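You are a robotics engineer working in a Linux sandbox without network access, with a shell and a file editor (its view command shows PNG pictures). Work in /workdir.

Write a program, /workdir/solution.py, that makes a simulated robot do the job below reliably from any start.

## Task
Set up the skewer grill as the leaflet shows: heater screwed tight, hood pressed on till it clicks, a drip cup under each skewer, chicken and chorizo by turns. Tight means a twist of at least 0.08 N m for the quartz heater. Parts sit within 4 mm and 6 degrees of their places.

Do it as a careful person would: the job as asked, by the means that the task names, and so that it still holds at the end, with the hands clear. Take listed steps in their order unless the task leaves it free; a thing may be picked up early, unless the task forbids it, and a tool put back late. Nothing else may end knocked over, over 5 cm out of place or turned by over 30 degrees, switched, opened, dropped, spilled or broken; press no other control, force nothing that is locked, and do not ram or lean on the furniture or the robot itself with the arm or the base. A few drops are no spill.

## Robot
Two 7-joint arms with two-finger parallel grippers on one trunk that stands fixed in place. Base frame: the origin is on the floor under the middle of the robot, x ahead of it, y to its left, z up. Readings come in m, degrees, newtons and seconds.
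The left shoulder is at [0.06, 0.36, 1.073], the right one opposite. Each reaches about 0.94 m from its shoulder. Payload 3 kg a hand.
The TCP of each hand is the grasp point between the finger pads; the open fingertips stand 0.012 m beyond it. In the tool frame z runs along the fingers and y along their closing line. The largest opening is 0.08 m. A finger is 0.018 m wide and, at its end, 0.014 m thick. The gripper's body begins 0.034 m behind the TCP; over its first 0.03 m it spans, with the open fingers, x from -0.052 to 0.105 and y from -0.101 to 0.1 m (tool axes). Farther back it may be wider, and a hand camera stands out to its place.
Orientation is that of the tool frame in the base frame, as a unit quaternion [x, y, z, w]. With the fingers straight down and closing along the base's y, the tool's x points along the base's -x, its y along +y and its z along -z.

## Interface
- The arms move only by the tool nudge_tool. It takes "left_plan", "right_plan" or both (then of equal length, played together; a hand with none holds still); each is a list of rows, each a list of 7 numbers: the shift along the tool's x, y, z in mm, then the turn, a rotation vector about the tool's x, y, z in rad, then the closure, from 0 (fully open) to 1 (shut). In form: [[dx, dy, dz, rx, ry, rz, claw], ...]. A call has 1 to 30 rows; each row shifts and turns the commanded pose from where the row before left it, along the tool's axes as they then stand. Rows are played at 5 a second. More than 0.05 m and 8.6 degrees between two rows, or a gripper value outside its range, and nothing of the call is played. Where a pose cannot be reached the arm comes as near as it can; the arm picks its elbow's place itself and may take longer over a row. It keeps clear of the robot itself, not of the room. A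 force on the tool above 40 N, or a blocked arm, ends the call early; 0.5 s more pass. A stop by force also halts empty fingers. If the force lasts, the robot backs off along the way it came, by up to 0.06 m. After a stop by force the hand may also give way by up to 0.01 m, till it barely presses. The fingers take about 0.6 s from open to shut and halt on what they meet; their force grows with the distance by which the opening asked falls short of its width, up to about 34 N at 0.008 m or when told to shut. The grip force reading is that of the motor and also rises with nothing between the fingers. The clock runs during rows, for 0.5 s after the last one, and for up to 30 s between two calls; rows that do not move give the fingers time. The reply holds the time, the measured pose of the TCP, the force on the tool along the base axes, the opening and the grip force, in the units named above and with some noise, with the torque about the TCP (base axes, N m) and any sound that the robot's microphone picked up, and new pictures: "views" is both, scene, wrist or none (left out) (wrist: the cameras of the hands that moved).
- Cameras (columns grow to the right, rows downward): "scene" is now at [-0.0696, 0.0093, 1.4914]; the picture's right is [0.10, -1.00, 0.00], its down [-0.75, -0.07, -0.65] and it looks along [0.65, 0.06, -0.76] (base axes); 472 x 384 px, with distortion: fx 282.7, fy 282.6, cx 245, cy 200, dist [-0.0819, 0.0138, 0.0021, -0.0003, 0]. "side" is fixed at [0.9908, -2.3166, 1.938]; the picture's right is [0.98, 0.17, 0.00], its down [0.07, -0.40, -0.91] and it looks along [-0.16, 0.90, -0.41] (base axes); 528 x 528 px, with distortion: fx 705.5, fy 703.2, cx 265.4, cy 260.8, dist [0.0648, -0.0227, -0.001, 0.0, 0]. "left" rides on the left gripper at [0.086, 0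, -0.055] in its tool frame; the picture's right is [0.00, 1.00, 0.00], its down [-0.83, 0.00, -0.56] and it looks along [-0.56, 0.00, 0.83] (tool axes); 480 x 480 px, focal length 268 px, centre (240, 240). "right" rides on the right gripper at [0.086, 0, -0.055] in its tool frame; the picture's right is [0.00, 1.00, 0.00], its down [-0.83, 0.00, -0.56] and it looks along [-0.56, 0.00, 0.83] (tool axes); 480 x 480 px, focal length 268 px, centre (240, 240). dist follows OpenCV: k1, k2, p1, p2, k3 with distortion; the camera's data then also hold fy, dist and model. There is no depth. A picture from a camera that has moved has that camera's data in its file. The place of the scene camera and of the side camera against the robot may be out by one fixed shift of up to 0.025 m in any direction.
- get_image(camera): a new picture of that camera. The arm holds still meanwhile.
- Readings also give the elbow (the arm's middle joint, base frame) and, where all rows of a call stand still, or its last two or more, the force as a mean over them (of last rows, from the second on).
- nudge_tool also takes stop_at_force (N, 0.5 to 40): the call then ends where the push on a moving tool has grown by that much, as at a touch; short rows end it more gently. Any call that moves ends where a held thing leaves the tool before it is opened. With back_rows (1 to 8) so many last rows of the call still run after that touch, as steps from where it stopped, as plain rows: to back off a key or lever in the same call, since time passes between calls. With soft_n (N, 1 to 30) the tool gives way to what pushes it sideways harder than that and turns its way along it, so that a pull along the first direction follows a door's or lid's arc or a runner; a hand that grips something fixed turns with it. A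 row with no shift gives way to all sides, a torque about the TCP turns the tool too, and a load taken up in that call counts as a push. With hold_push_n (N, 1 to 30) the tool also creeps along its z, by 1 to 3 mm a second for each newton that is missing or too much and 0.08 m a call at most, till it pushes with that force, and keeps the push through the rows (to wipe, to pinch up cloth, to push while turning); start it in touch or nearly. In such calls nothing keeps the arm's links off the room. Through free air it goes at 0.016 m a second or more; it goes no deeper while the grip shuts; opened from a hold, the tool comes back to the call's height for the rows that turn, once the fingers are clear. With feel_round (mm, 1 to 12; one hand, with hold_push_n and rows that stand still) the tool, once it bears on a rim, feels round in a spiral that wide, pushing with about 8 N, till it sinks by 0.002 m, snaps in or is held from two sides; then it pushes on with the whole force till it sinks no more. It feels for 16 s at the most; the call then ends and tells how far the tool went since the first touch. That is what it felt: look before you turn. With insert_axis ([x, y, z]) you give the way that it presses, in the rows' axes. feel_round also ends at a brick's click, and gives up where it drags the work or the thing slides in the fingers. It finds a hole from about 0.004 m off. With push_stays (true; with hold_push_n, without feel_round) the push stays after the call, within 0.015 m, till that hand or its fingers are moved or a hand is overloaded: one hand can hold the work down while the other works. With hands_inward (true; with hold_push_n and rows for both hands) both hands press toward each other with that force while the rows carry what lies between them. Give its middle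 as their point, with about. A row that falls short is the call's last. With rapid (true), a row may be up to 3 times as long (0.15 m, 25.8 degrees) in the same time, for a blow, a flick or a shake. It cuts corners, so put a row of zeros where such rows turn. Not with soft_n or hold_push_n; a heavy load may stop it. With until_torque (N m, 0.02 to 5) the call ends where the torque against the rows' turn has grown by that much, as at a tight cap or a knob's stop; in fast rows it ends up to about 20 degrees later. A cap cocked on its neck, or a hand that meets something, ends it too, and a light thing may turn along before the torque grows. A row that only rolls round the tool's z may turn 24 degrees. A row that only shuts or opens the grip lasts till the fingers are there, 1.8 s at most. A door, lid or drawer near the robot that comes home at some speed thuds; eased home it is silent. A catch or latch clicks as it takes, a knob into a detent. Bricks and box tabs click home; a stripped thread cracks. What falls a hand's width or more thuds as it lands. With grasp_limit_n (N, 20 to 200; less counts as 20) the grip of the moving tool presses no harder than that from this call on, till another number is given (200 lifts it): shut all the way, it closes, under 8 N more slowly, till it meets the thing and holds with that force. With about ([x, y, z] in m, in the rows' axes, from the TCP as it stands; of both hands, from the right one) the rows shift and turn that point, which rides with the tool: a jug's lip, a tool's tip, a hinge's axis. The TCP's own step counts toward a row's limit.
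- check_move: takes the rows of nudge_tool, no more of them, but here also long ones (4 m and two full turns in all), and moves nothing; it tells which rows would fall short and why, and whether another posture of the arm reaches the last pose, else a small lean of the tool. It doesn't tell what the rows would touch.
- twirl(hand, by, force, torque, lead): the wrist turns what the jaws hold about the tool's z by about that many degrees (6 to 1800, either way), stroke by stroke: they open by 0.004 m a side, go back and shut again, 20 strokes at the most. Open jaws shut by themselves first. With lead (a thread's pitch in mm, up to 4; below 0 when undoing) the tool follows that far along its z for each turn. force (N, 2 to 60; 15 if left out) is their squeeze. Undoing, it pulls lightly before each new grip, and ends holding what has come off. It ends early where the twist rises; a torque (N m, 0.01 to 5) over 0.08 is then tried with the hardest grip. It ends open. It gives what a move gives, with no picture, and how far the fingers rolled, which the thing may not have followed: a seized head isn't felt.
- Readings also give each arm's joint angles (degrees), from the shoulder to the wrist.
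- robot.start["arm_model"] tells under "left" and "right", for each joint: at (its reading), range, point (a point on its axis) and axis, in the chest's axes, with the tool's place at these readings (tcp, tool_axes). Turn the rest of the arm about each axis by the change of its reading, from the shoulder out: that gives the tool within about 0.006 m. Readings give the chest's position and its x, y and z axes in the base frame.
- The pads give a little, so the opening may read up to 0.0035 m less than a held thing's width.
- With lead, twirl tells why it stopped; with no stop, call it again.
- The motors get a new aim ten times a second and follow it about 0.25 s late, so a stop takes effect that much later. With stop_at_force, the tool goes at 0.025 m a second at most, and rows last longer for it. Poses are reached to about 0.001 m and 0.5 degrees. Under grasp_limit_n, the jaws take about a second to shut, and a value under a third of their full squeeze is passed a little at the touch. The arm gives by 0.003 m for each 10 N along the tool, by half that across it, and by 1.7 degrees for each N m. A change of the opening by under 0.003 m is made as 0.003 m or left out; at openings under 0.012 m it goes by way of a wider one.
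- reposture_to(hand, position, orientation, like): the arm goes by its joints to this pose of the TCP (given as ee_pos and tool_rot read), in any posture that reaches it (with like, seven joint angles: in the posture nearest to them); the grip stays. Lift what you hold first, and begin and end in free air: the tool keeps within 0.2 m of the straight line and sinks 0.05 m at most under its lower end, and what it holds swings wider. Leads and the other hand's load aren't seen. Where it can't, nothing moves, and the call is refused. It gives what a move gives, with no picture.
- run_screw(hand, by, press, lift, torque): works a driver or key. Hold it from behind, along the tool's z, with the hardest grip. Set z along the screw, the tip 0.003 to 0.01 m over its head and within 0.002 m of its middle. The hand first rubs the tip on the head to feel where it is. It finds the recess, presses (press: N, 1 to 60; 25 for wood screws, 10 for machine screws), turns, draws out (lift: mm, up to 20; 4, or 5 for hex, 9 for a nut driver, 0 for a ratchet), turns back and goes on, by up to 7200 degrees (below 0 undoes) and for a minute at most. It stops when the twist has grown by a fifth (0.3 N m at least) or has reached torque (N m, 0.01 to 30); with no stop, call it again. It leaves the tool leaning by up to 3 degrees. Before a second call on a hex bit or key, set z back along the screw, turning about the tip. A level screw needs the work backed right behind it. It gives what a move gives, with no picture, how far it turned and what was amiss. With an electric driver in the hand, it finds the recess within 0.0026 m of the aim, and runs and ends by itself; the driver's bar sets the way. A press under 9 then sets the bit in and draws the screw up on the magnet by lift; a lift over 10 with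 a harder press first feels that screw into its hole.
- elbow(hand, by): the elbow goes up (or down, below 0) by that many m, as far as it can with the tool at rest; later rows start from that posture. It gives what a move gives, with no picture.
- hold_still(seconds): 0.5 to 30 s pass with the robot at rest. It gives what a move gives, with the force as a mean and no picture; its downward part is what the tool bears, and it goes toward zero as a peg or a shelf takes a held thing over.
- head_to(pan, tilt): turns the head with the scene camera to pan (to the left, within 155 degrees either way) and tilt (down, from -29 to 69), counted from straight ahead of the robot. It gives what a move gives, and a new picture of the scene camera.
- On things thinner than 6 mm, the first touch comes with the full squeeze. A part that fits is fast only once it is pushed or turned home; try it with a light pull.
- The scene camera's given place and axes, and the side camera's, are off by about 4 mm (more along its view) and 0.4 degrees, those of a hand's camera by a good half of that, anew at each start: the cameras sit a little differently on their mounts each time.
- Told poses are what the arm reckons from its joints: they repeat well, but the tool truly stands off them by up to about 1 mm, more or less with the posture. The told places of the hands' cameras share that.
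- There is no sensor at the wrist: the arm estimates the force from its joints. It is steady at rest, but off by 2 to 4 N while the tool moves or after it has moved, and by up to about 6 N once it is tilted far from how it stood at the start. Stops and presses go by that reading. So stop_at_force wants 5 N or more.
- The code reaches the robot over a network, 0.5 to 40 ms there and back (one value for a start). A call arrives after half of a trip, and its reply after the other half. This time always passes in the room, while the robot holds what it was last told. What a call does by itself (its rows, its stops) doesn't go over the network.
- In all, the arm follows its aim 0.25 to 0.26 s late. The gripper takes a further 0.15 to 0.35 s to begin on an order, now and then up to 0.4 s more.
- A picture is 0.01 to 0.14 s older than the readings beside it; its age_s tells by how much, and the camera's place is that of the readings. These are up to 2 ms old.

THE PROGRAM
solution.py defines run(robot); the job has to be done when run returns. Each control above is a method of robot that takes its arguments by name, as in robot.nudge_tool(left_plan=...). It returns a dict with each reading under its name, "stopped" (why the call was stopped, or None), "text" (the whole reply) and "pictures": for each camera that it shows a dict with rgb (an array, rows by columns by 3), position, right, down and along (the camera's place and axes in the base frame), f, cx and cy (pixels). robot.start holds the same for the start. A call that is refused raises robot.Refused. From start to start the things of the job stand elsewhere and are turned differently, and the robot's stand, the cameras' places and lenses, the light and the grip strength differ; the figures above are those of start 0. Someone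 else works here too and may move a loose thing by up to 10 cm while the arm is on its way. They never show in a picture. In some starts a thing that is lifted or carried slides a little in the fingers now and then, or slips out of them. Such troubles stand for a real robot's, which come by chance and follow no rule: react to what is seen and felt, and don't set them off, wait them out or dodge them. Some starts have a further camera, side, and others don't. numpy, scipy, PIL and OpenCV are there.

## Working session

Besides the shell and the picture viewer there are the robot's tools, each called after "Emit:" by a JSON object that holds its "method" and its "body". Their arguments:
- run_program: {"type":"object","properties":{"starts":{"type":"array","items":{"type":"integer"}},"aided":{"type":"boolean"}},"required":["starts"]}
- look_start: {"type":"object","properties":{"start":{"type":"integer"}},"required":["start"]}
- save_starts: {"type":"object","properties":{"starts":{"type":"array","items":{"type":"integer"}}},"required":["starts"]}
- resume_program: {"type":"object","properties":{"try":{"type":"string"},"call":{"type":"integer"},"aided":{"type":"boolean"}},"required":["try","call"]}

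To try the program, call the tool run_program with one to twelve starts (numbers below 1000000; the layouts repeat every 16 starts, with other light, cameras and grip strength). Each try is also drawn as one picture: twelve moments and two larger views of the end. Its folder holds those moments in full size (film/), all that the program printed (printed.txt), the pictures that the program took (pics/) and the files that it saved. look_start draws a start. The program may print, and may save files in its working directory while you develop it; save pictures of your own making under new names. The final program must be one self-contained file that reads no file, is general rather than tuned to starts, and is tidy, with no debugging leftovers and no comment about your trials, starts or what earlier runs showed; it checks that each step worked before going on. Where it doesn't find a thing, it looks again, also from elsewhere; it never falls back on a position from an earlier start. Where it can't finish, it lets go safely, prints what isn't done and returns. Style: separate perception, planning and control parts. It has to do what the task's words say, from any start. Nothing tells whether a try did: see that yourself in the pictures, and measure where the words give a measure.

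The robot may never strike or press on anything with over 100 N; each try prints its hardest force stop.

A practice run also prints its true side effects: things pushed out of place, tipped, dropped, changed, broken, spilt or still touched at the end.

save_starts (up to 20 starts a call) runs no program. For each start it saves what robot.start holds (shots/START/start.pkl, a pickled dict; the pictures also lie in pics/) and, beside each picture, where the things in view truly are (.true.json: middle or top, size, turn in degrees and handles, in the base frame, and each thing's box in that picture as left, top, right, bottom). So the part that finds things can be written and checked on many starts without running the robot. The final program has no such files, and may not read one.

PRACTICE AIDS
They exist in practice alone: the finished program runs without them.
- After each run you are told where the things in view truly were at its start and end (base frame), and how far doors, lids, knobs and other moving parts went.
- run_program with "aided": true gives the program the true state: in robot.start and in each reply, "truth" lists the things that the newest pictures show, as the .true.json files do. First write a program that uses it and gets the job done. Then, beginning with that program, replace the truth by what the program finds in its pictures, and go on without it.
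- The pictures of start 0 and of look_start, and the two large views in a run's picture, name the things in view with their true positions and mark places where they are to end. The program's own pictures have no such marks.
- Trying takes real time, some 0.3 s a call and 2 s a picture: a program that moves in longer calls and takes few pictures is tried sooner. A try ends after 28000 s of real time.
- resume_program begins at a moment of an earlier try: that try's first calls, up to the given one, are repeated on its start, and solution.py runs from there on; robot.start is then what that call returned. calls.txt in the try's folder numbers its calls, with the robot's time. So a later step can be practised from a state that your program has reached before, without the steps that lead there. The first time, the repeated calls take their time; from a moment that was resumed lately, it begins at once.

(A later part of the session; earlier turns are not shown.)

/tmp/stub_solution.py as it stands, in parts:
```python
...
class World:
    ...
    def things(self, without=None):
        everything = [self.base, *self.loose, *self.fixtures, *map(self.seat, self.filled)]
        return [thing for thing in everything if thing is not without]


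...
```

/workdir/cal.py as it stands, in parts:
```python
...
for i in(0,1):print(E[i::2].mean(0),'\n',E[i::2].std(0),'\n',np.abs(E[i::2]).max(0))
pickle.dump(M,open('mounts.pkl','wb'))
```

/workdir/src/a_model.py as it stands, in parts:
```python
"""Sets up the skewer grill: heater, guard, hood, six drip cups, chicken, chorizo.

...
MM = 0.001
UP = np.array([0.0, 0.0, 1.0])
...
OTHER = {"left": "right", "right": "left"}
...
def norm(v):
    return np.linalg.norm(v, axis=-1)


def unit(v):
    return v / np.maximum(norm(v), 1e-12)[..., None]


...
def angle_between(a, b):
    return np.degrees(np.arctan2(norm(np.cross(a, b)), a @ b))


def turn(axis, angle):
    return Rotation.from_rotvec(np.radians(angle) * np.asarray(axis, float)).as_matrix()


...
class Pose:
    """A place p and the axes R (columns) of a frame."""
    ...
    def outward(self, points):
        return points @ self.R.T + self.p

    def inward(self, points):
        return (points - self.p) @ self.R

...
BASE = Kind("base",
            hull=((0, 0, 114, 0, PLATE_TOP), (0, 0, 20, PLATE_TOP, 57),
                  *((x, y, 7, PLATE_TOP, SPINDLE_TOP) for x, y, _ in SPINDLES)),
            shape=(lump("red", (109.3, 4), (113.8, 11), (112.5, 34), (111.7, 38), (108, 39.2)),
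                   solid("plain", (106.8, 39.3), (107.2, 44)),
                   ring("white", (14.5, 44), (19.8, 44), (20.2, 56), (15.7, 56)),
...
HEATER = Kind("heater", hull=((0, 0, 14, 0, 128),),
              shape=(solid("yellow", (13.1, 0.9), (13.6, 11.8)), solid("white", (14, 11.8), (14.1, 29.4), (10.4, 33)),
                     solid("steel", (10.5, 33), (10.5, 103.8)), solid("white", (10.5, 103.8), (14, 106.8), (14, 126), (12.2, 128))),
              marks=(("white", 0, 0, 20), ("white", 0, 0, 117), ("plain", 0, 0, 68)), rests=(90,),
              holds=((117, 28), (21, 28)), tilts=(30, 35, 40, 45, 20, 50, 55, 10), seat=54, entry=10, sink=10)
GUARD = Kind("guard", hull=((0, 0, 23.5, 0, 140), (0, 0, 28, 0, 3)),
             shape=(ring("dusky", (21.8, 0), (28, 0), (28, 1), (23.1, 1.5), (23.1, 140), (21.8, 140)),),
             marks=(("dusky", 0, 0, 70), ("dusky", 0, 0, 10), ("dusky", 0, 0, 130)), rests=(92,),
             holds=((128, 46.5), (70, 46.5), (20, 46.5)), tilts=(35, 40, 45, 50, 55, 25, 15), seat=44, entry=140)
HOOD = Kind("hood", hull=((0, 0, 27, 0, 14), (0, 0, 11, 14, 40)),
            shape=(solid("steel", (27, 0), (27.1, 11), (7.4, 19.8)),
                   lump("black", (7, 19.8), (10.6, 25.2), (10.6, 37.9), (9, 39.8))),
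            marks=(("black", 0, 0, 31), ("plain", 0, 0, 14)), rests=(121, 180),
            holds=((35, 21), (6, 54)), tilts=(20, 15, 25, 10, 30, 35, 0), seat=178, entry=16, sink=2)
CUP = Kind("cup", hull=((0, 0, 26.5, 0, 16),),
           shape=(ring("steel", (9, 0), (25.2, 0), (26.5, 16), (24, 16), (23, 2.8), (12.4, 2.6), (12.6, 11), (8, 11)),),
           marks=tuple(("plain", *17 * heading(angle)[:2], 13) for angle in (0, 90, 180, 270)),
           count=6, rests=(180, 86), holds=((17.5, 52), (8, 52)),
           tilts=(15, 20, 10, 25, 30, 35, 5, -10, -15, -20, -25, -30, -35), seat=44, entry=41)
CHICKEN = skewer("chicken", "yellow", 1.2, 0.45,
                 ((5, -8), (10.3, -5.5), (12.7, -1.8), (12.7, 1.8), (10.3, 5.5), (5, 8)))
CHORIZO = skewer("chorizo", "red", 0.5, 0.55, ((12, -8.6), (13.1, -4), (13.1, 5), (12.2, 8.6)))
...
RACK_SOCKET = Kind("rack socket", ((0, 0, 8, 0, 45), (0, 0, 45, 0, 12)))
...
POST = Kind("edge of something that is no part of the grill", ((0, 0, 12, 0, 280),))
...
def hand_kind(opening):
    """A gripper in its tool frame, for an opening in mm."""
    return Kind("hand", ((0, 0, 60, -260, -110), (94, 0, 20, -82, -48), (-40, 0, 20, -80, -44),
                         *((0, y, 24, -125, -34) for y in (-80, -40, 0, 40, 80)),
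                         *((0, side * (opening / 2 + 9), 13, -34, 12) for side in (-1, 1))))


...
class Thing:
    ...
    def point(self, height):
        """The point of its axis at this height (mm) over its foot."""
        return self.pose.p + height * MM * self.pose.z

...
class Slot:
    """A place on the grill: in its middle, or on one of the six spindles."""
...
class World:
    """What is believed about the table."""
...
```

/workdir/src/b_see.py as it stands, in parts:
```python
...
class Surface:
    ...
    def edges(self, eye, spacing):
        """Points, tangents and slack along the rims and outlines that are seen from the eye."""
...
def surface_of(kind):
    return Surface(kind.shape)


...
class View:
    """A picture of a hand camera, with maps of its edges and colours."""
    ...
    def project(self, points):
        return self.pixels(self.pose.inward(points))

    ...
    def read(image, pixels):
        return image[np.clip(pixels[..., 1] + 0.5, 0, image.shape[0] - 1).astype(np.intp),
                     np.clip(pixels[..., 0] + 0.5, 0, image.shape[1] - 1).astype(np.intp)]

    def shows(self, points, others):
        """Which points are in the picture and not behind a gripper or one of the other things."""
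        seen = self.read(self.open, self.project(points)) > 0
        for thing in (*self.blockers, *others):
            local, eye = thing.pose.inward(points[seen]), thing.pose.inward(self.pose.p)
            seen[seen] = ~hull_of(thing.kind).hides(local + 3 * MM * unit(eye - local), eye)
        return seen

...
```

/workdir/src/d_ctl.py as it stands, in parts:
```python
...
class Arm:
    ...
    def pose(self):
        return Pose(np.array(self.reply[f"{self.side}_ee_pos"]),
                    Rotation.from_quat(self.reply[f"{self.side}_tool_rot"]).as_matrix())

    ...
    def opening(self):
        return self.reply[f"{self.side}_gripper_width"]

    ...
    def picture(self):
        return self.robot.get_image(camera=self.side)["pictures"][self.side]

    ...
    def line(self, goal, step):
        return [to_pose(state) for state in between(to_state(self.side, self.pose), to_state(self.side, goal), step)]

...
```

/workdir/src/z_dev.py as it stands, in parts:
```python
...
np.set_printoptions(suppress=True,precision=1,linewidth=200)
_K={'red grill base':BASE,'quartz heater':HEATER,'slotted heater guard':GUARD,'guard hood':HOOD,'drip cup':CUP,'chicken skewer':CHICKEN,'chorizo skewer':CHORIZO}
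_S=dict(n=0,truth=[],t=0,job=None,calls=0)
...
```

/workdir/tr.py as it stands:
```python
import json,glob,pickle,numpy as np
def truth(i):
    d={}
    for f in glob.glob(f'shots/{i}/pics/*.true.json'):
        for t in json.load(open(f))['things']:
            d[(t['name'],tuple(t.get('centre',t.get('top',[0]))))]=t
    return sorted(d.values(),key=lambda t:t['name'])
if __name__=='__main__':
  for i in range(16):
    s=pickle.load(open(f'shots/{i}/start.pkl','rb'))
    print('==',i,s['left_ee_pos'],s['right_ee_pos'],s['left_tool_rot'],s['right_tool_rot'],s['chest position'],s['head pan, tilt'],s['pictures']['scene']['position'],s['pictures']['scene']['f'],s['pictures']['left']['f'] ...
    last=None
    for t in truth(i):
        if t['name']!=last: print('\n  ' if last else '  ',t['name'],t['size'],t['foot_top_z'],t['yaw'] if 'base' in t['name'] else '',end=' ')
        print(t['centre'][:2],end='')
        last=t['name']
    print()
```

```bash
cd /workdir && cut -c1-200 runs/012_start7/log.txt | awk '/TRANSFER guard/{f=1} f' | head -110
```

```text
[297 p38 c103] TRANSFER guard left cost 10.0 from [969.1 203.1 807.4] lean 0 to [715.7 -60.5 852.5] lean 0 hold 0 tilt 55 short 0.008 az 336>328 early 0.0
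[312 p39 c108]      reach guard v1 c=1.05 moved [-1.9 -0.2  1.5] lean 0.1 err [-0.8 -0.1 -1. ] tilt 0
[316 p40 c110]      reach guard v1 c=1.11 moved [-0.2  0.1  0.2] lean 0.3 err [-1.  -0.1 -0.8] tilt 0
[316 p40 c110]      reach guard v2 c=1.07 moved [-0.   0.  -0.1] lean 0.4 err [-1.  -0.1 -0.9] tilt 0
[330 p42 c118]      <genexpr> base v1 c=1.00 moved [ 2.  -0.1  0.2] lean 0.0 err [ 0.7  0.4 -1.3] tilt 0
[330 p42 c118]      deliver guard v2 c=1.06 moved [-0.8 -0.2 -0.5] lean 0.5 err [-1.1 -0.2 -1.5] tilt 0
[330 p42 c118]      deliver guard v2 c=1.05 moved [-0.8 -0.2  9.5] lean 0.4 err [-1.  -0.2 -1.5] tilt 0
[330 p42 c118]      deliver guard v2 c=0.71 moved [ 0.7 -1.8  2.4] lean 0.3 err [  0.5  -1.8 -18.7] tilt 0
[339 p44 c124]      <genexpr> base v1 c=0.98 moved [2.  0.  0.3] lean 0.0 err [ 0.7  0.5 -1.2] tilt 0
[339 p44 c124]      deliver guard v2 c=1.06 moved [ 0.  -0.1 -0.2] lean 0.3 err [-1.3  0.2 -1.7] tilt 0
[339 p44 c124]      deliver guard v2 c=1.00 moved [ 1.2 -1.4 11.1] lean 0.7 err [-0.1 -1.1 -0.4] tilt 0
[339 p44 c124]      deliver guard v2 c=0.77 moved [ 1.3 -1.6  2.7] lean 0.3 err [ -0.   -1.3 -18.9] tilt 0
[345 p46 c130]      <genexpr> base v1 c=1.01 moved [ 2.  -0.1  0.2] lean 0.0 err [ 0.7  0.4 -1.3] tilt 0
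[345 p46 c130]      deliver guard v2 c=0.98 moved [ 1.2 -0.9  1.2] lean 0.5 err [-0.3 -1.5 -0.3] tilt 0
[345 p46 c130]      deliver guard v2 c=0.98 moved [ 1.2 -0.9 11.2] lean 0.4 err [-0.3 -1.5 -0.3] tilt 0
[345 p46 c130]      deliver guard v2 c=0.92 moved [ 1.3 -1.   3.3] lean 0.5 err [ -0.2  -1.6 -18.2] tilt 0
[349 p48 c134]      <genexpr> base v1 c=0.63 moved [ 0.4 -0.3  0.5] lean 0.0 err [-0.8  0.2 -1. ] tilt 0
[349 p48 c134]      <genexpr> base v1 c=0.91 moved [ 2.1 -0.2  0.3] lean 0.0 err [ 0.8  0.2 -1.3] tilt 0
[349 p48 c134]      carry_out guard v2 c=1.18 moved [ 0.2 -0.  -0.3] lean 0.1 err [-0.6  0.1 -1.3] tilt 0
[349 p48 c134] TRANSFER hood left cost 0.8 from [911.7 348.  757.8] lean 0 to [716.2 -60.8 937. ] lean 0 hold 0 tilt 25 short 0.0 az 0>328 early 0.0
[357 p49 c137]      reach hood v1 c=1.25 moved [-0.4 -0.9  1.2] lean 0.2 err [-0.6  0.1 -1. ] tilt 0
[361 p50 c139]      reach hood v1 c=1.02 moved [-0.3 -0.   0.3] lean 0.2 err [-0.9  0.  -0.7] tilt 0
[361 p50 c139]      reach hood v2 c=1.11 moved [-0.  0.  0.] lean 0.1 err [-1.   0.1 -0.7] tilt 0
[375 p52 c147]      <genexpr> base v1 c=1.01 moved [ 1.5  0.  -0. ] lean 0.0 err [ 0.7  0.2 -1.1] tilt 0
[375 p52 c147]      deliver hood v2 c=0.83 moved [ 1.3 -1.7 -0.7] lean 2.1 err [-0.8 -0.2 -1.4] tilt 2
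[375 p52 c147]      deliver hood v2 c=0.83 moved [ 1.3 -1.7  9.3] lean 2.1 err [-0.8 -0.2 -1.4] tilt 2
[375 p52 c147]      deliver hood v2 c=0.32 moved [ 0.5 -1.   9.2] lean 1.3 err [ -1.6   0.5 -11.5] tilt 2
[383 p52 c151]     stop stopped in row 18 (left hand): the force on the to  [714.3 -58.9 951.9] [0.1, -0.9, 0.8]
[383 p54 c153]      <genexpr> base v1 c=1.02 moved [ 1.9 -0.4 -0.2] lean 0.0 err [ 0.6  0.1 -0.8] tilt 0
[383 p54 c153]      deliver hood v2 c=0.81 moved [-0.1 -0.   0.2] lean 0.2 err [-1.2 -0.9 -0.4] tilt 0
[383 p54 c153]      deliver hood v2 c=0.81 moved [-0.1 -0.  10.2] lean 0.2 err [-1.2 -0.9 -0.4] tilt 0
[383 p54 c153]      deliver hood v2 c=0.07 moved [ 2.9 -2.   2.7] lean 2.4 err [  1.8  -2.9 -17.9] tilt 0
[388 p54 c154]     stop None snap [715.1 -59.3 950.7] [-1.6, 1.8, 24.0]
[391 p56 c158]      <genexpr> base v1 c=1.00 moved [ 1.7 -0.1 -0.3] lean 0.0 err [ 0.6  0.1 -0.8] tilt 0
[391 p56 c158]      carry_out hood v2 c=1.09 moved [ 1. -0. -2.] lean 0.1 err [-1.3  0.5 -0.6] tilt 0
[391 p56 c158] TRANSFER cup on spindle 2 right cost 5.5 from [715.3 141.1 746.6] lean 0 to [ 763.7 -119.5  791.3] lean 0 hold 0 tilt 15 short 0.0 az 48>136 early 0.0
[412 p57 c164]      reach cup v1 c=1.22 moved [-1.1  0.3  0.1] lean 0.3 err [-1.8  0.4 -1.3] tilt 0
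[416 p58 c166]      reach cup v1 c=1.19 moved [ 0.   0.3 -0.2] lean 0.2 err [-1.8  0.7 -1.5] tilt 0
[416 p58 c166]      reach cup v2 c=1.19 moved [ 0.  -0.1  0. ] lean 0.2 err [-1.8  0.6 -1.5] tilt 0
[434 p60 c175]      deliver cup v2 c=0.99 moved [-1.4  0.1 -0.1] lean 1.0 err [-1.2 -0.1 -1.8] tilt 1
[434 p60 c175]      deliver cup v2 c=1.00 moved [-1.5  0.2  9.9] lean 1.0 err [-1.2 -0.  -1.8] tilt 1
[434 p60 c175]      deliver cup v2 c=0.29 moved [-0.6 -0.9  8.2] lean 4.7 err [ -0.3  -1.1 -13.4] tilt 1
[443 p60 c179]     stop stopped in row 26 (right hand): the force on the t  [ 766.2 -120.8  800.3] [1.9, -2.9, -0.2]
[443 p62 c181]      deliver cup v2 c=1.00 moved [0.2 0.1 0.4] lean 0.1 err [-0.6 -0.  -1.3] tilt 0
[443 p62 c181]      deliver cup v2 c=1.01 moved [ 0.2  0.2 10.4] lean 0.1 err [-0.6 -0.  -1.3] tilt 0
[443 p62 c181]      deliver cup v2 c=0.00 moved [0. 0. 0.] lean 0.1 err [ -0.8  -0.2 -21.7] tilt 0
[446 p64 c185]      carry_out cup v2 c=0.91 moved [-0.1 -0.1 -0.3] lean 0.1 err [-1.1  0.2 -1.3] tilt 0
[446 p64 c185] TRANSFER cup to table left cost 0.0 from [683.2 348.3 746.4] lean 0 to [580.   80.  746.9] lean 0 hold 0 tilt 15 short 0.0 az 0>328 early 0.0
[475 p65 c191]      reach cup v1 c=1.09 moved [ 0.3 -0.7  1.5] lean 0.3 err [-0.5 -0.3 -0.2] tilt 0
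[479 p66 c193]      reach cup v1 c=1.10 moved [ 0.2  0.1 -0.5] lean 0.1 err [-0.3 -0.3 -0.6] tilt 0
[479 p66 c193]      reach cup v2 c=1.08 moved [ 0.2 -0.  -0. ] lean 0.2 err [-0.1 -0.3 -0.7] tilt 0
[489 p68 c200]      <genexpr> base v1 c=0.77 moved [ 1.6 -1.2  0.1] lean 0.0 err [ 1.  -0.7 -0.9] tilt 0
[489 p68 c200]      deliver cup v2 c=1.07 moved [-0.3 -0.6  0.4] lean 0.4 err [-0.3 -0.  -0.1] tilt 0
[489 p68 c200]      deliver cup v2 c=1.06 moved [-0.3 -0.6 10.4] lean 0.4 err [-0.3 -0.1 -0.1] tilt 0
[489 p68 c200]      deliver cup v2 c=0.24 moved [ 3.7 -3.1  5.9] lean 7.9 err [  3.7  -2.6 -14.5] tilt 0
[496 p68 c204]     stop stopped in row 13 (left hand): the force on the to  [581.1  80.7 757. ] [0.0, -0.2, 0.4]
[496 p70 c206]      <genexpr> base v1 c=0.61 moved [ 1.4 -1.1 -0.2] lean 0.0 err [ 2.3 -1.7 -1.1] tilt 0
[496 p70 c206]      deliver cup v2 c=1.02 moved [-0.   0.2 -0.2] lean 0.1 err [-0.3  0.4 -0.6] tilt 0
[496 p70 c206]      deliver cup v2 c=1.02 moved [0.  0.2 9.8] lean 0.1 err [-0.3  0.4 -0.6] tilt 0
[496 p70 c206]      deliver cup v2 c=0.08 moved [-2.8  1.6  2.4] lean 5.9 err [ -3.1   1.8 -18. ] tilt 0
[499 p72 c210]      carry_out cup v2 c=0.97 moved [0.2 0.7 0.7] lean 0.2 err [-0.8  0.7 -0.4] tilt 0
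Setback in putting on the cup on spindle 3: the cup cannot be taken as it lies
[555 p78 c224]   stock True 2s table 0.7389 posts 43 bare 215 base [716.4 -60.9 739.1] yaw -111 err [-0.6  0.1 -0.9] tilt 0 missing []
Setback in putting on the cup on spindle 3: the cup cannot be taken as it lies
[604 p84 c236]   stock True 2s table 0.7389 posts 42 bare 212 base [716.4 -60.8 739.2] yaw -111 err [-0.6  0.2 -0.8] tilt 0 missing []
Setback in putting on the cup on spindle 3: the cup cannot be taken as it lies
[647 p87 c244]     right {'by': 0.1} elbow [0.1081, -0.2079, 1.3579] [0.125, -0.2488, 1.3731] [-82.3, -14.5, 106.1, 115.2, 7.7, 51.8, 36.1] None 
[647 p87 c244]     SHORT right hand out of reach, approached as far as the arm can row 1 [-82.3, -14.5, 106.1, 115.2, 7.7, 51.8, 36.1]
[653 p90 c249]   stock True 1s table 0.7389 posts 42 bare 214 base [716.7 -61.1 739.2] yaw -111 err [-0.3 -0.1 -0.8] tilt 0 missing []
[653 p90 c249] TRANSFER cup on spindle 3 right cost 10.5 from [580.7  80.1 747.3] lean 1 to [791.8 -49.4 791.2] lean 0 hold 0 tilt 5 short 0.0 az 352>136 early 0.008
[674 p90 c254]     right {'by': 0.1} elbow [0.1861, -0.1088, 1.2399] [0.2151, -0.1371, 1.255] [-118.0, -42.4, 157.2, 99.1, 16.6, 38.9, 40.5] None 
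[674 p90 c254]     SHORT right hand out of reach, approached as far as the arm can row 1 [-118.0, -42.4, 157.2, 99.1, 16.6, 38.9, 40.5]
[674 p91 c255]      reach cup v1 c=1.19 moved [-0.1  0.6 -0.4] lean 0.3 err [-0.4  0.7 -1.1] tilt 0
[678 p92 c257]      reach cup v1 c=1.30 moved [-0.   0.2 -0. ] lean 0.2 err [-0.4  1.  -1.1] tilt 0
[678 p92 c257]      reach cup v2 c=1.24 moved [ 0.  -0.1 -0. ] lean 0.1 err [-0.4  0.9 -1.1] tilt 0
[696 p94 c264]      deliver cup v2 c=1.16 moved [-0.9 -0.6  0.2] lean 0.5 err [-0.  -1.3 -1.3] tilt 0
[696 p94 c264]      deliver cup v2 c=1.16 moved [-0.9 -0.6 10.2] lean 0.5 err [-0.  -1.3 -1.3] tilt 0
[696 p94 c264]      deliver cup v2 c=0.33 moved [-4.1  2.4  4. ] lean 5.1 err [ -3.2   1.7 -17.5] tilt 0
[704 p96 c270]      deliver cup v2 c=1.03 moved [0.1 0.  0.1] lean 0.8 err [-0.5 -0.6 -0.3] tilt 1
[704 p96 c270]      deliver cup v2 c=1.02 moved [ 0.1  0.  10.1] lean 0.8 err [-0.5 -0.6 -0.3] tilt 1
[704 p96 c270]      deliver cup v2 c=0.36 moved [ 2.1 -2.1  5.2] lean 1.3 err [  1.5  -2.7 -15.2] tilt 1
[707 p98 c274]      carry_out cup v2 c=0.87 moved [-0.2  0.1  0.2] lean 0.1 err [ 0.2 -0.7 -1. ] tilt 0
[707 p98 c274] TRANSFER cup on spindle 1 left cost 2.8 from [706.1 225.4 746.2] lean 1 to [ 689.9 -132.5  790.9] lean 0 hold 0 tilt 15 short 0.0 az 0>16 early 0.0
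[725 p98 c278]     right {'by': 0.1} elbow [0.1471, -0.169, 1.323] [0.1191, -0.2949, 1.3879] [-71.8, -13.6, 67.3, 127.5, 44.1, 57.0, -93.9] None 
[725 p98 c278]     SHORT right hand out of reach, approached as far as the arm can row 1 [-71.8, -13.6, 67.3, 127.5, 44.1, 57.0, -93.9]
[734 p99 c282]      reach cup v1 c=1.06 moved [-0.3 -0.2  1. ] lean 0.5 err [-0.2  0.2 -0.8] tilt 0
[737 p100 c284]      reach cup v1 c=1.04 moved [ 0.2 -0.1  0.1] lean 0.2 err [-0.   0.1 -0.8] tilt 0
[737 p100 c284]      reach cup v2 c=1.06 moved [-0.3  0.   0.1] lean 0.2 err [-0.4  0.1 -0.7] tilt 0
[742 p100 c289]    call setback the cup left the fingers [ 701.2  124.8 1011.7]
[747 p100 c289]     stop stopped in row 23 (left hand): the held thing left thud [ 701.2  124.8 1011.7] [0.6, -0.9, -1.1]
Setback in putting on the cup on spindle 1: the cup left the fingers
[752 p100 c291]     right {'by': 0.1} elbow [0.1361, -0.1991, 1.3469] [0.126, -0.3271, 1.3909] [-63.0, -6.6, 63.5, 124.4, 10.0, 48.8, -15.0] None 
[752 p100 c291]     SHORT right hand out of reach, approached as far as the arm can row 1 [-63.0, -6.6, 63.5, 124.4, 10.0, 48.8, -15.0]
[772 p106 c304]   stock True 3s table 0.7389 posts 42 bare 219 base [716.6 -61.3 738.9] yaw -111 err [-0.4 -0.3 -1.1] tilt 0 missing []
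[772 p106 c304]    NEW cup [694.7 159.4 746.2] lean 0 az 151  err [-0.3 -0.6 -1.8] tilt 180
[772 p106 c304] TRANSFER cup on spindle 1 right cost 2.3 from [694.7 159.4 746.2] lean 0 to [ 689.3 -132.2  790.9] lean 0 hold 0 tilt 15 short 0.0 az 48>64 early 0.0
[795 p107 c310]      reach cup v1 c=0.46 moved [-1.4 -1.   0.7] lean 0.1 err [-1.7 -1.6 -1.1] tilt 180
Setback in putting on the cup on spindle 1: the cup is not where it was
[820 p110 c320]     right {'by': 0.1} elbow [0.095, -0.1629, 1.3321] [0.1331, -0.2651, 1.377] [-88.4, -11.1, 113.0, 114.8, 3.3, 52.0, 39.3] None 
[820 p110 c320]     SHORT right hand out of reach, approached as far as the arm can row 1 [-88.4, -11.1, 113.0, 114.8, 3.3, 52.0, 39.3]
[827 p113 c326]      take_stock cup v6 c=0.67 moved [-0.5  0.2 -0.2] lean 0.0 err [-0.8 -0.4 -2. ] tilt 180
[827 p113 c326]   stock True 1s table 0.7389 posts 42 bare 222 base [716.5 -60.9 739.1] yaw -111 err [-0.5  0.1 -0.9] tilt 0 missing []
[827 p113 c326] TRANSFER cup on spindle 1 right cost 2.3 from [694.2 159.6 746. ] lean 0 to [ 689.4 -131.9  791.1] lean 0 hold 0 tilt 15 short 0.0 az 48>64 early 0.0
[848 p114 c331]      reach cup v1 c=0.46 moved [-1.  -1.   0.8] lean 0.1 err [-1.8 -1.4 -1.2] tilt 180
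Setback in putting on the cup on spindle 1: the cup is not where it was
[873 p117 c341]     right {'by': 0.1} elbow [0.0919, -0.1598, 1.329] [0.1271, -0.2539, 1.3751] [-83.4, -13.4, 107.4, 115.3, 6.2, 51.8, 37.0] None 
[873 p117 c341]     SHORT right hand out of reach, approached as far as the arm can row 1 [-83.4, -13.4, 107.4, 115.3, 6.2, 51.8, 37.0]
[880 p120 c347]      take_stock cup v6 c=0.67 moved [ 0.1  0.  -0.1] lean 0.0 err [-0.7 -0.4 -2.1] tilt 180
[880 p120 c347]   stock True 1s table 0.7389 posts 42 bare 222 base [716.7 -60.9 739.1] yaw -111 err [-0.3  0.1 -0.9] tilt 0 missing []
[880 p120 c347] TRANSFER cup on spindle 1 right cost 2.3 from [694.3 159.6 745.9] lean 0 to [ 689.5 -131.9  791.1] lean 0 hold 0 tilt 25 short 0.0 az 56>80 early 0.008
```

```bash
cd /workdir && cat > dev.py <<'E'
import os
os.environ['OMP_NUM_THREADS']=os.environ['OPENBLAS_NUM_THREADS']='1'
import glob,pickle,time,sys
for f in ('a_model','b_see','b_find','c_plan'):
    exec(compile(open(f'/workdir/src/{f}.py').read(),f'/workdir/src/{f}.py','exec'))
np.set_printoptions(suppress=True,precision=2,linewidth=200)
K={'red grill base':BASE,'quartz heater':HEATER,'slotted heater guard':GUARD,'guard hood':HOOD,'drip cup':CUP,'chicken skewer':CHICKEN,'chorizo skewer':CHORIZO}
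KN={k.name:k for k in (*K.values(),RACK_SOCKET,POST)}
RUNS=sorted(glob.glob('runs/009*')+glob.glob('runs/010*'));I3=np.eye(3);NOM=Pose(np.zeros(3))
MOUNT=pickle.load(open('mounts.pkl','rb')) if os.path.exists('mounts.pkl') else {}
des=lambda t:t and Thing(KN[t[0]],Pose(t[1],t[2]))
def load(f,cal=True):
    f=glob.glob(f)[0];d=pickle.load(open(f,'rb'));h=list(d['pictures'])[0]
    tl=lambda h:Pose(np.array(d[h+'_ee_pos']),Rotation.from_quat(d[h+'_tool_rot']).as_matrix())
    m=d.get('mount',MOUNT.get((os.path.dirname(f),h))) if cal else None
    v=View(d['pictures'][h],tl(h),d[h+'_gripper_width'],Pose(*m) if m else NOM,[Thing(hand_kind(round(d[OTHER[h]+'_gripper_width']/MM)),tl(OTHER[h]))] if 'world' in d else []);v.d=d;v.h=h;v.f=f;v.T=[]
    for t in d.get('truth',[]):
        if t['name'] in K:
            th=Thing(K[t['name']],Pose(np.r_[t['centre'][:2],t['centre'][2]-t['size'][2]/2],turn(UP,t['yaw'])));th.t=t;v.T.append(th)
    v.base=([t for t in v.T if t.kind is BASE]+[None])[0]
    if 'world' in d:
        w=v.w=World();x=d['world'];w.base=des(x['base']);w.table=x['table'];w.filled=[Slot(KN[a],b) for a,b in x['filled']];w.bare=x['bare']
        for n in('loose','sockets','posts'):setattr(w,n,[des(t) for t in x[n]])
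        w.outline=x.get('outline',np.array([[.52,-.6],[1.1,-.6],[1.1,.62],[.52,.62]],np.float32));w.lost_at=x.get('lost_at')
        v.held=[des(t) for t in d['held']]
    return v
def L(run,*ns): return [load(f'runs/{run}/p{n:03d}*') for n in ns]
def draw(v,things,sc=2,text='',crop=None,occl=True,at=None):
    im=cv2.resize(np.ascontiguousarray(v.d['pictures'][v.h]['rgb'][...,::-1]),None,fx=sc,fy=sc,interpolation=cv2.INTER_CUBIC)
    for t in things:
        if not t.kind.shape:
            a,b=(v.project(np.array([t.pose.p,t.point(t.kind.length)]))*sc).astype(int);cv2.line(im,tuple(a),tuple(b),(255,0,255),1);continue
        eye=t.pose.inward(v.pose.p);P=surface_of(t.kind).edges(eye,2.5*norm(eye)/v.focal)[0];P=t.pose.outward(P)
        if occl:P=P[v.shows(P,[o for o in things if o is not t and o.kind.shape])]
        for u in v.project(P): cv2.circle(im,tuple((((u+.5)*sc-.5)*16).round().astype(int)),int(5*sc),(0,255,255),-1,cv2.LINE_AA,4)
    if crop:
        c=((v.project(things[0].middle if at is None else np.array(at)))*sc).astype(int).clip(crop,int(480*sc)-crop);im=im[c[1]-crop:c[1]+crop,c[0]-crop:c[0]+crop]
    im=im[::-1,::-1].copy();cv2.putText(im,text or v.f[5:],(5,18),0,0.5,(255,255,0),1);return im
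def grid(ims,cols,out='v/a.png'):
    ims=ims+[0*ims[0]]*(-len(ims)%cols);cv2.imwrite(out,np.vstack([np.hstack(ims[i:i+cols]) for i in range(0,len(ims),cols)]))
E
cat > t.py <<'E'
from dev import *
V=L('012_start7',101,102,103,104,105,106,96,98);w=L('012_start7',107)[0].w
grid([draw(v,w.posts,0.8) for v in V],4)
print(np.array([p.pose.p[:2] for p in w.posts]).T)
E
python t.py
```

```text
[[ 0.7   0.72  0.74  0.76  0.78  0.82  0.84  0.86  0.88  0.9   0.91  0.91  0.91  0.91  0.92  0.92  0.92  0.92  0.92  0.93  0.93  0.93  0.93  0.93  0.94  0.94  0.94  0.94  0.94  0.94  0.95  0.95
   0.95  0.96  0.96  0.98  1.01  1.03  1.05  1.07  1.09  1.11]
 [ 0.6   0.6   0.6   0.6   0.6   0.59  0.59  0.59  0.59  0.59 -0.27 -0.25 -0.23 -0.21 -0.19 -0.17 -0.15 -0.13  0.59 -0.11 -0.09 -0.07 -0.05 -0.03 -0.01  0.01  0.03  0.05  0.07  0.59  0.09  0.11
   0.13  0.15  0.59  0.59  0.59  0.59  0.59  0.59  0.59  0.59]]
```

View /workdir/v/a.png

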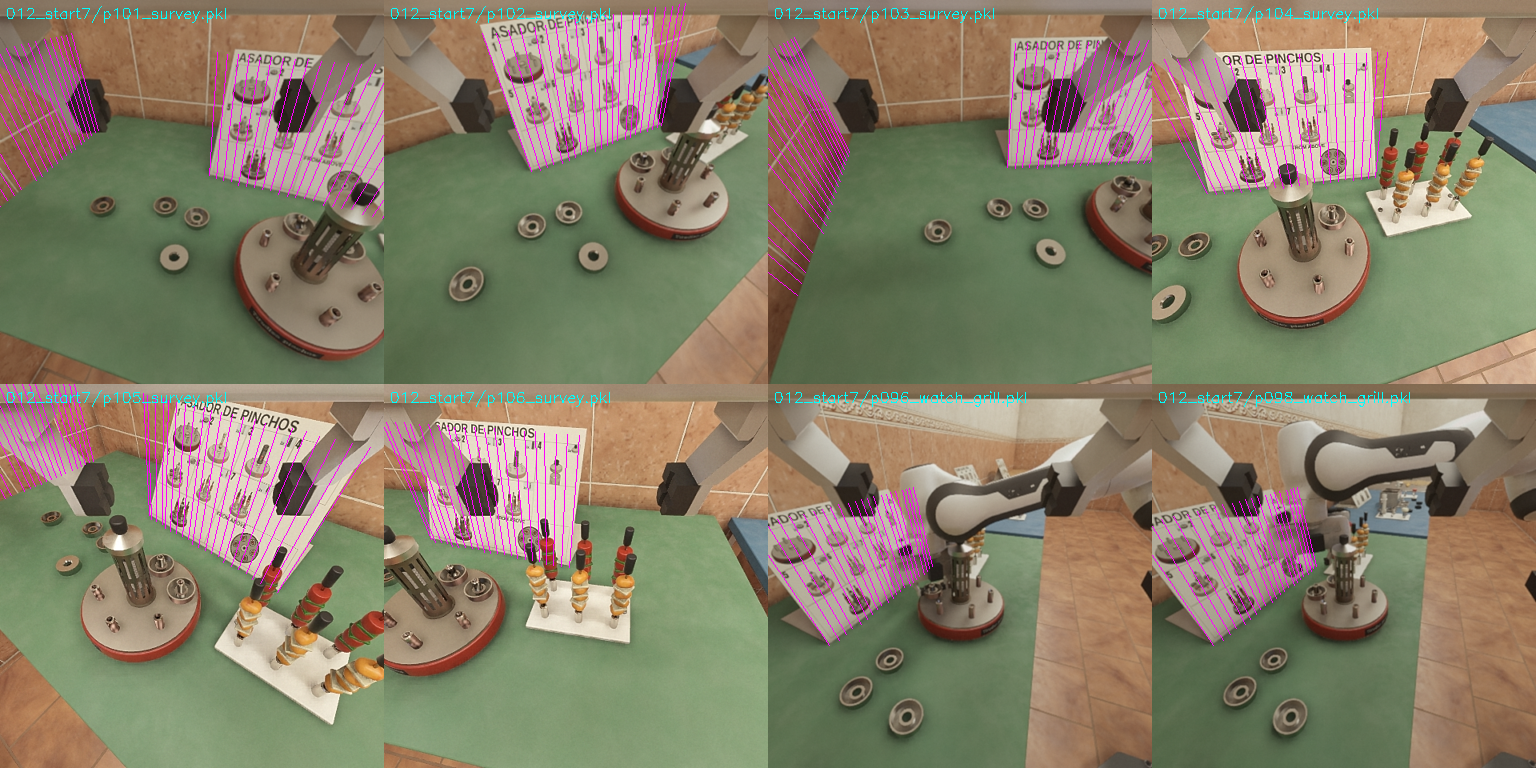

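```bash
cd /workdir && cat > t.py <<'E'
from dev import *
V=L('012_start7',101,102,103,104,105,106)
def tri(obs):
    A=0;b=0
    for i,x,y in obs:
        v=V[i];d=unit(v.pose.R@np.r_[(479-np.array([x,y])/0.8-v.centre)/v.focal,1]);M=I3-np.outer(d,d);A=A+M;b=b+M@v.pose.p
    return np.linalg.solve(A,b)
a=tri([(0,236,50),(1,97,25),(2,243,38),(3,31,51)]);b=tri([(0,209,174),(1,146,168),(2,240,164),(3,57,190)]);c=tri([(3,219,48),(4,334,37),(5,202,44)]);d=tri([(3,216,175),(4,281,200),(5,193,183)])
print(a/MM,b/MM,c/MM,d/MM,angle_between(a-b,UP),angle_between(c-d,UP))
E
python t.py; cat tplan.py
```

```text
[1130.41  124.58  999.19] [963.64 146.76 742.35] [ 995.75 -262.81 1018.57] [ 974.46 -277.09  687.85] 33.226868788147705 4.433890031635052
import sys,time
import numpy as np;np.set_printoptions(suppress=True,precision=3)
exec(open('src/a_model.py').read()+open('src/c_plan.py').read())
from tr import truth
K={'red grill base':BASE,'quartz heater':HEATER,'slotted heater guard':GUARD,'guard hood':HOOD,'drip cup':CUP,'chicken skewer':CHICKEN,'chorizo skewer':CHORIZO}
for i in map(int,sys.argv[1:]):
    w=World()
    for t in truth(i):
        th=Thing(K[t['name']],Pose(np.r_[t['centre'][:2],t['foot_top_z'][0]],turn(UP,t['yaw'])))
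        if th.kind is BASE:w.base=th
        else:w.loose.append(th)
        if 'skewer' in t['name']: w.fixtures.append(Thing(RACK_SOCKET,Pose(np.r_[t['centre'][:2],0.74])))
    slots=[Slot(HEATER),Slot(GUARD),Slot(HOOD)]+[Slot(CUP,j) for j in (1,2,0,3,5,4)]+[Slot(CHICKEN,j) for j in (2,4,0)]+[Slot(CHORIZO,j) for j in (3,1,5)]
    print('==',i,w.base.pose.p)
    for s in slots:
        t0=time.time();p=plan_transfer(w,s,[t for t in w.loose if t.kind is s.kind])
        if p is None: print(s,'NONE',time.time()-t0);w.filled.add(s);continue
        a=p.take.tool_pose(p.thing,0.74);b=p.put.tool_pose(w.seat(s),0.74).raised(p.early);o=Obstacles(w,p.thing)
        load=Thing(s.kind,a.inverse()@p.thing.pose);t1=time.time()
        r=plan_route(p.side,a.raised(0.05),b.raised(s.kind.entry*MM-p.early),s.kind.grip_width*MM,o,load)
        if p.cost>2 or not r or len(sys.argv)==2:print(f'{str(s):22} {p.cost:5.1f} {p.side:5} tilt {p.take.tilt} short {p.take.short} early {p.early} az {p.take.azimuth} {p.put.azimuth}',np.round(arm_posture(p.side,a)[2:],3),np.round(arm_posture(p.side,b)[2:],3),[round(o.clearance(p.side,x,open_width(s.kind))*1000) for x in (a,b)],r and round(r[1][0].p[2],3),f'{t1-t0:.1f}s {time.time()-t1:.1f}s')
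        w.loose.remove(p.thing);w.filled.add(s)
```

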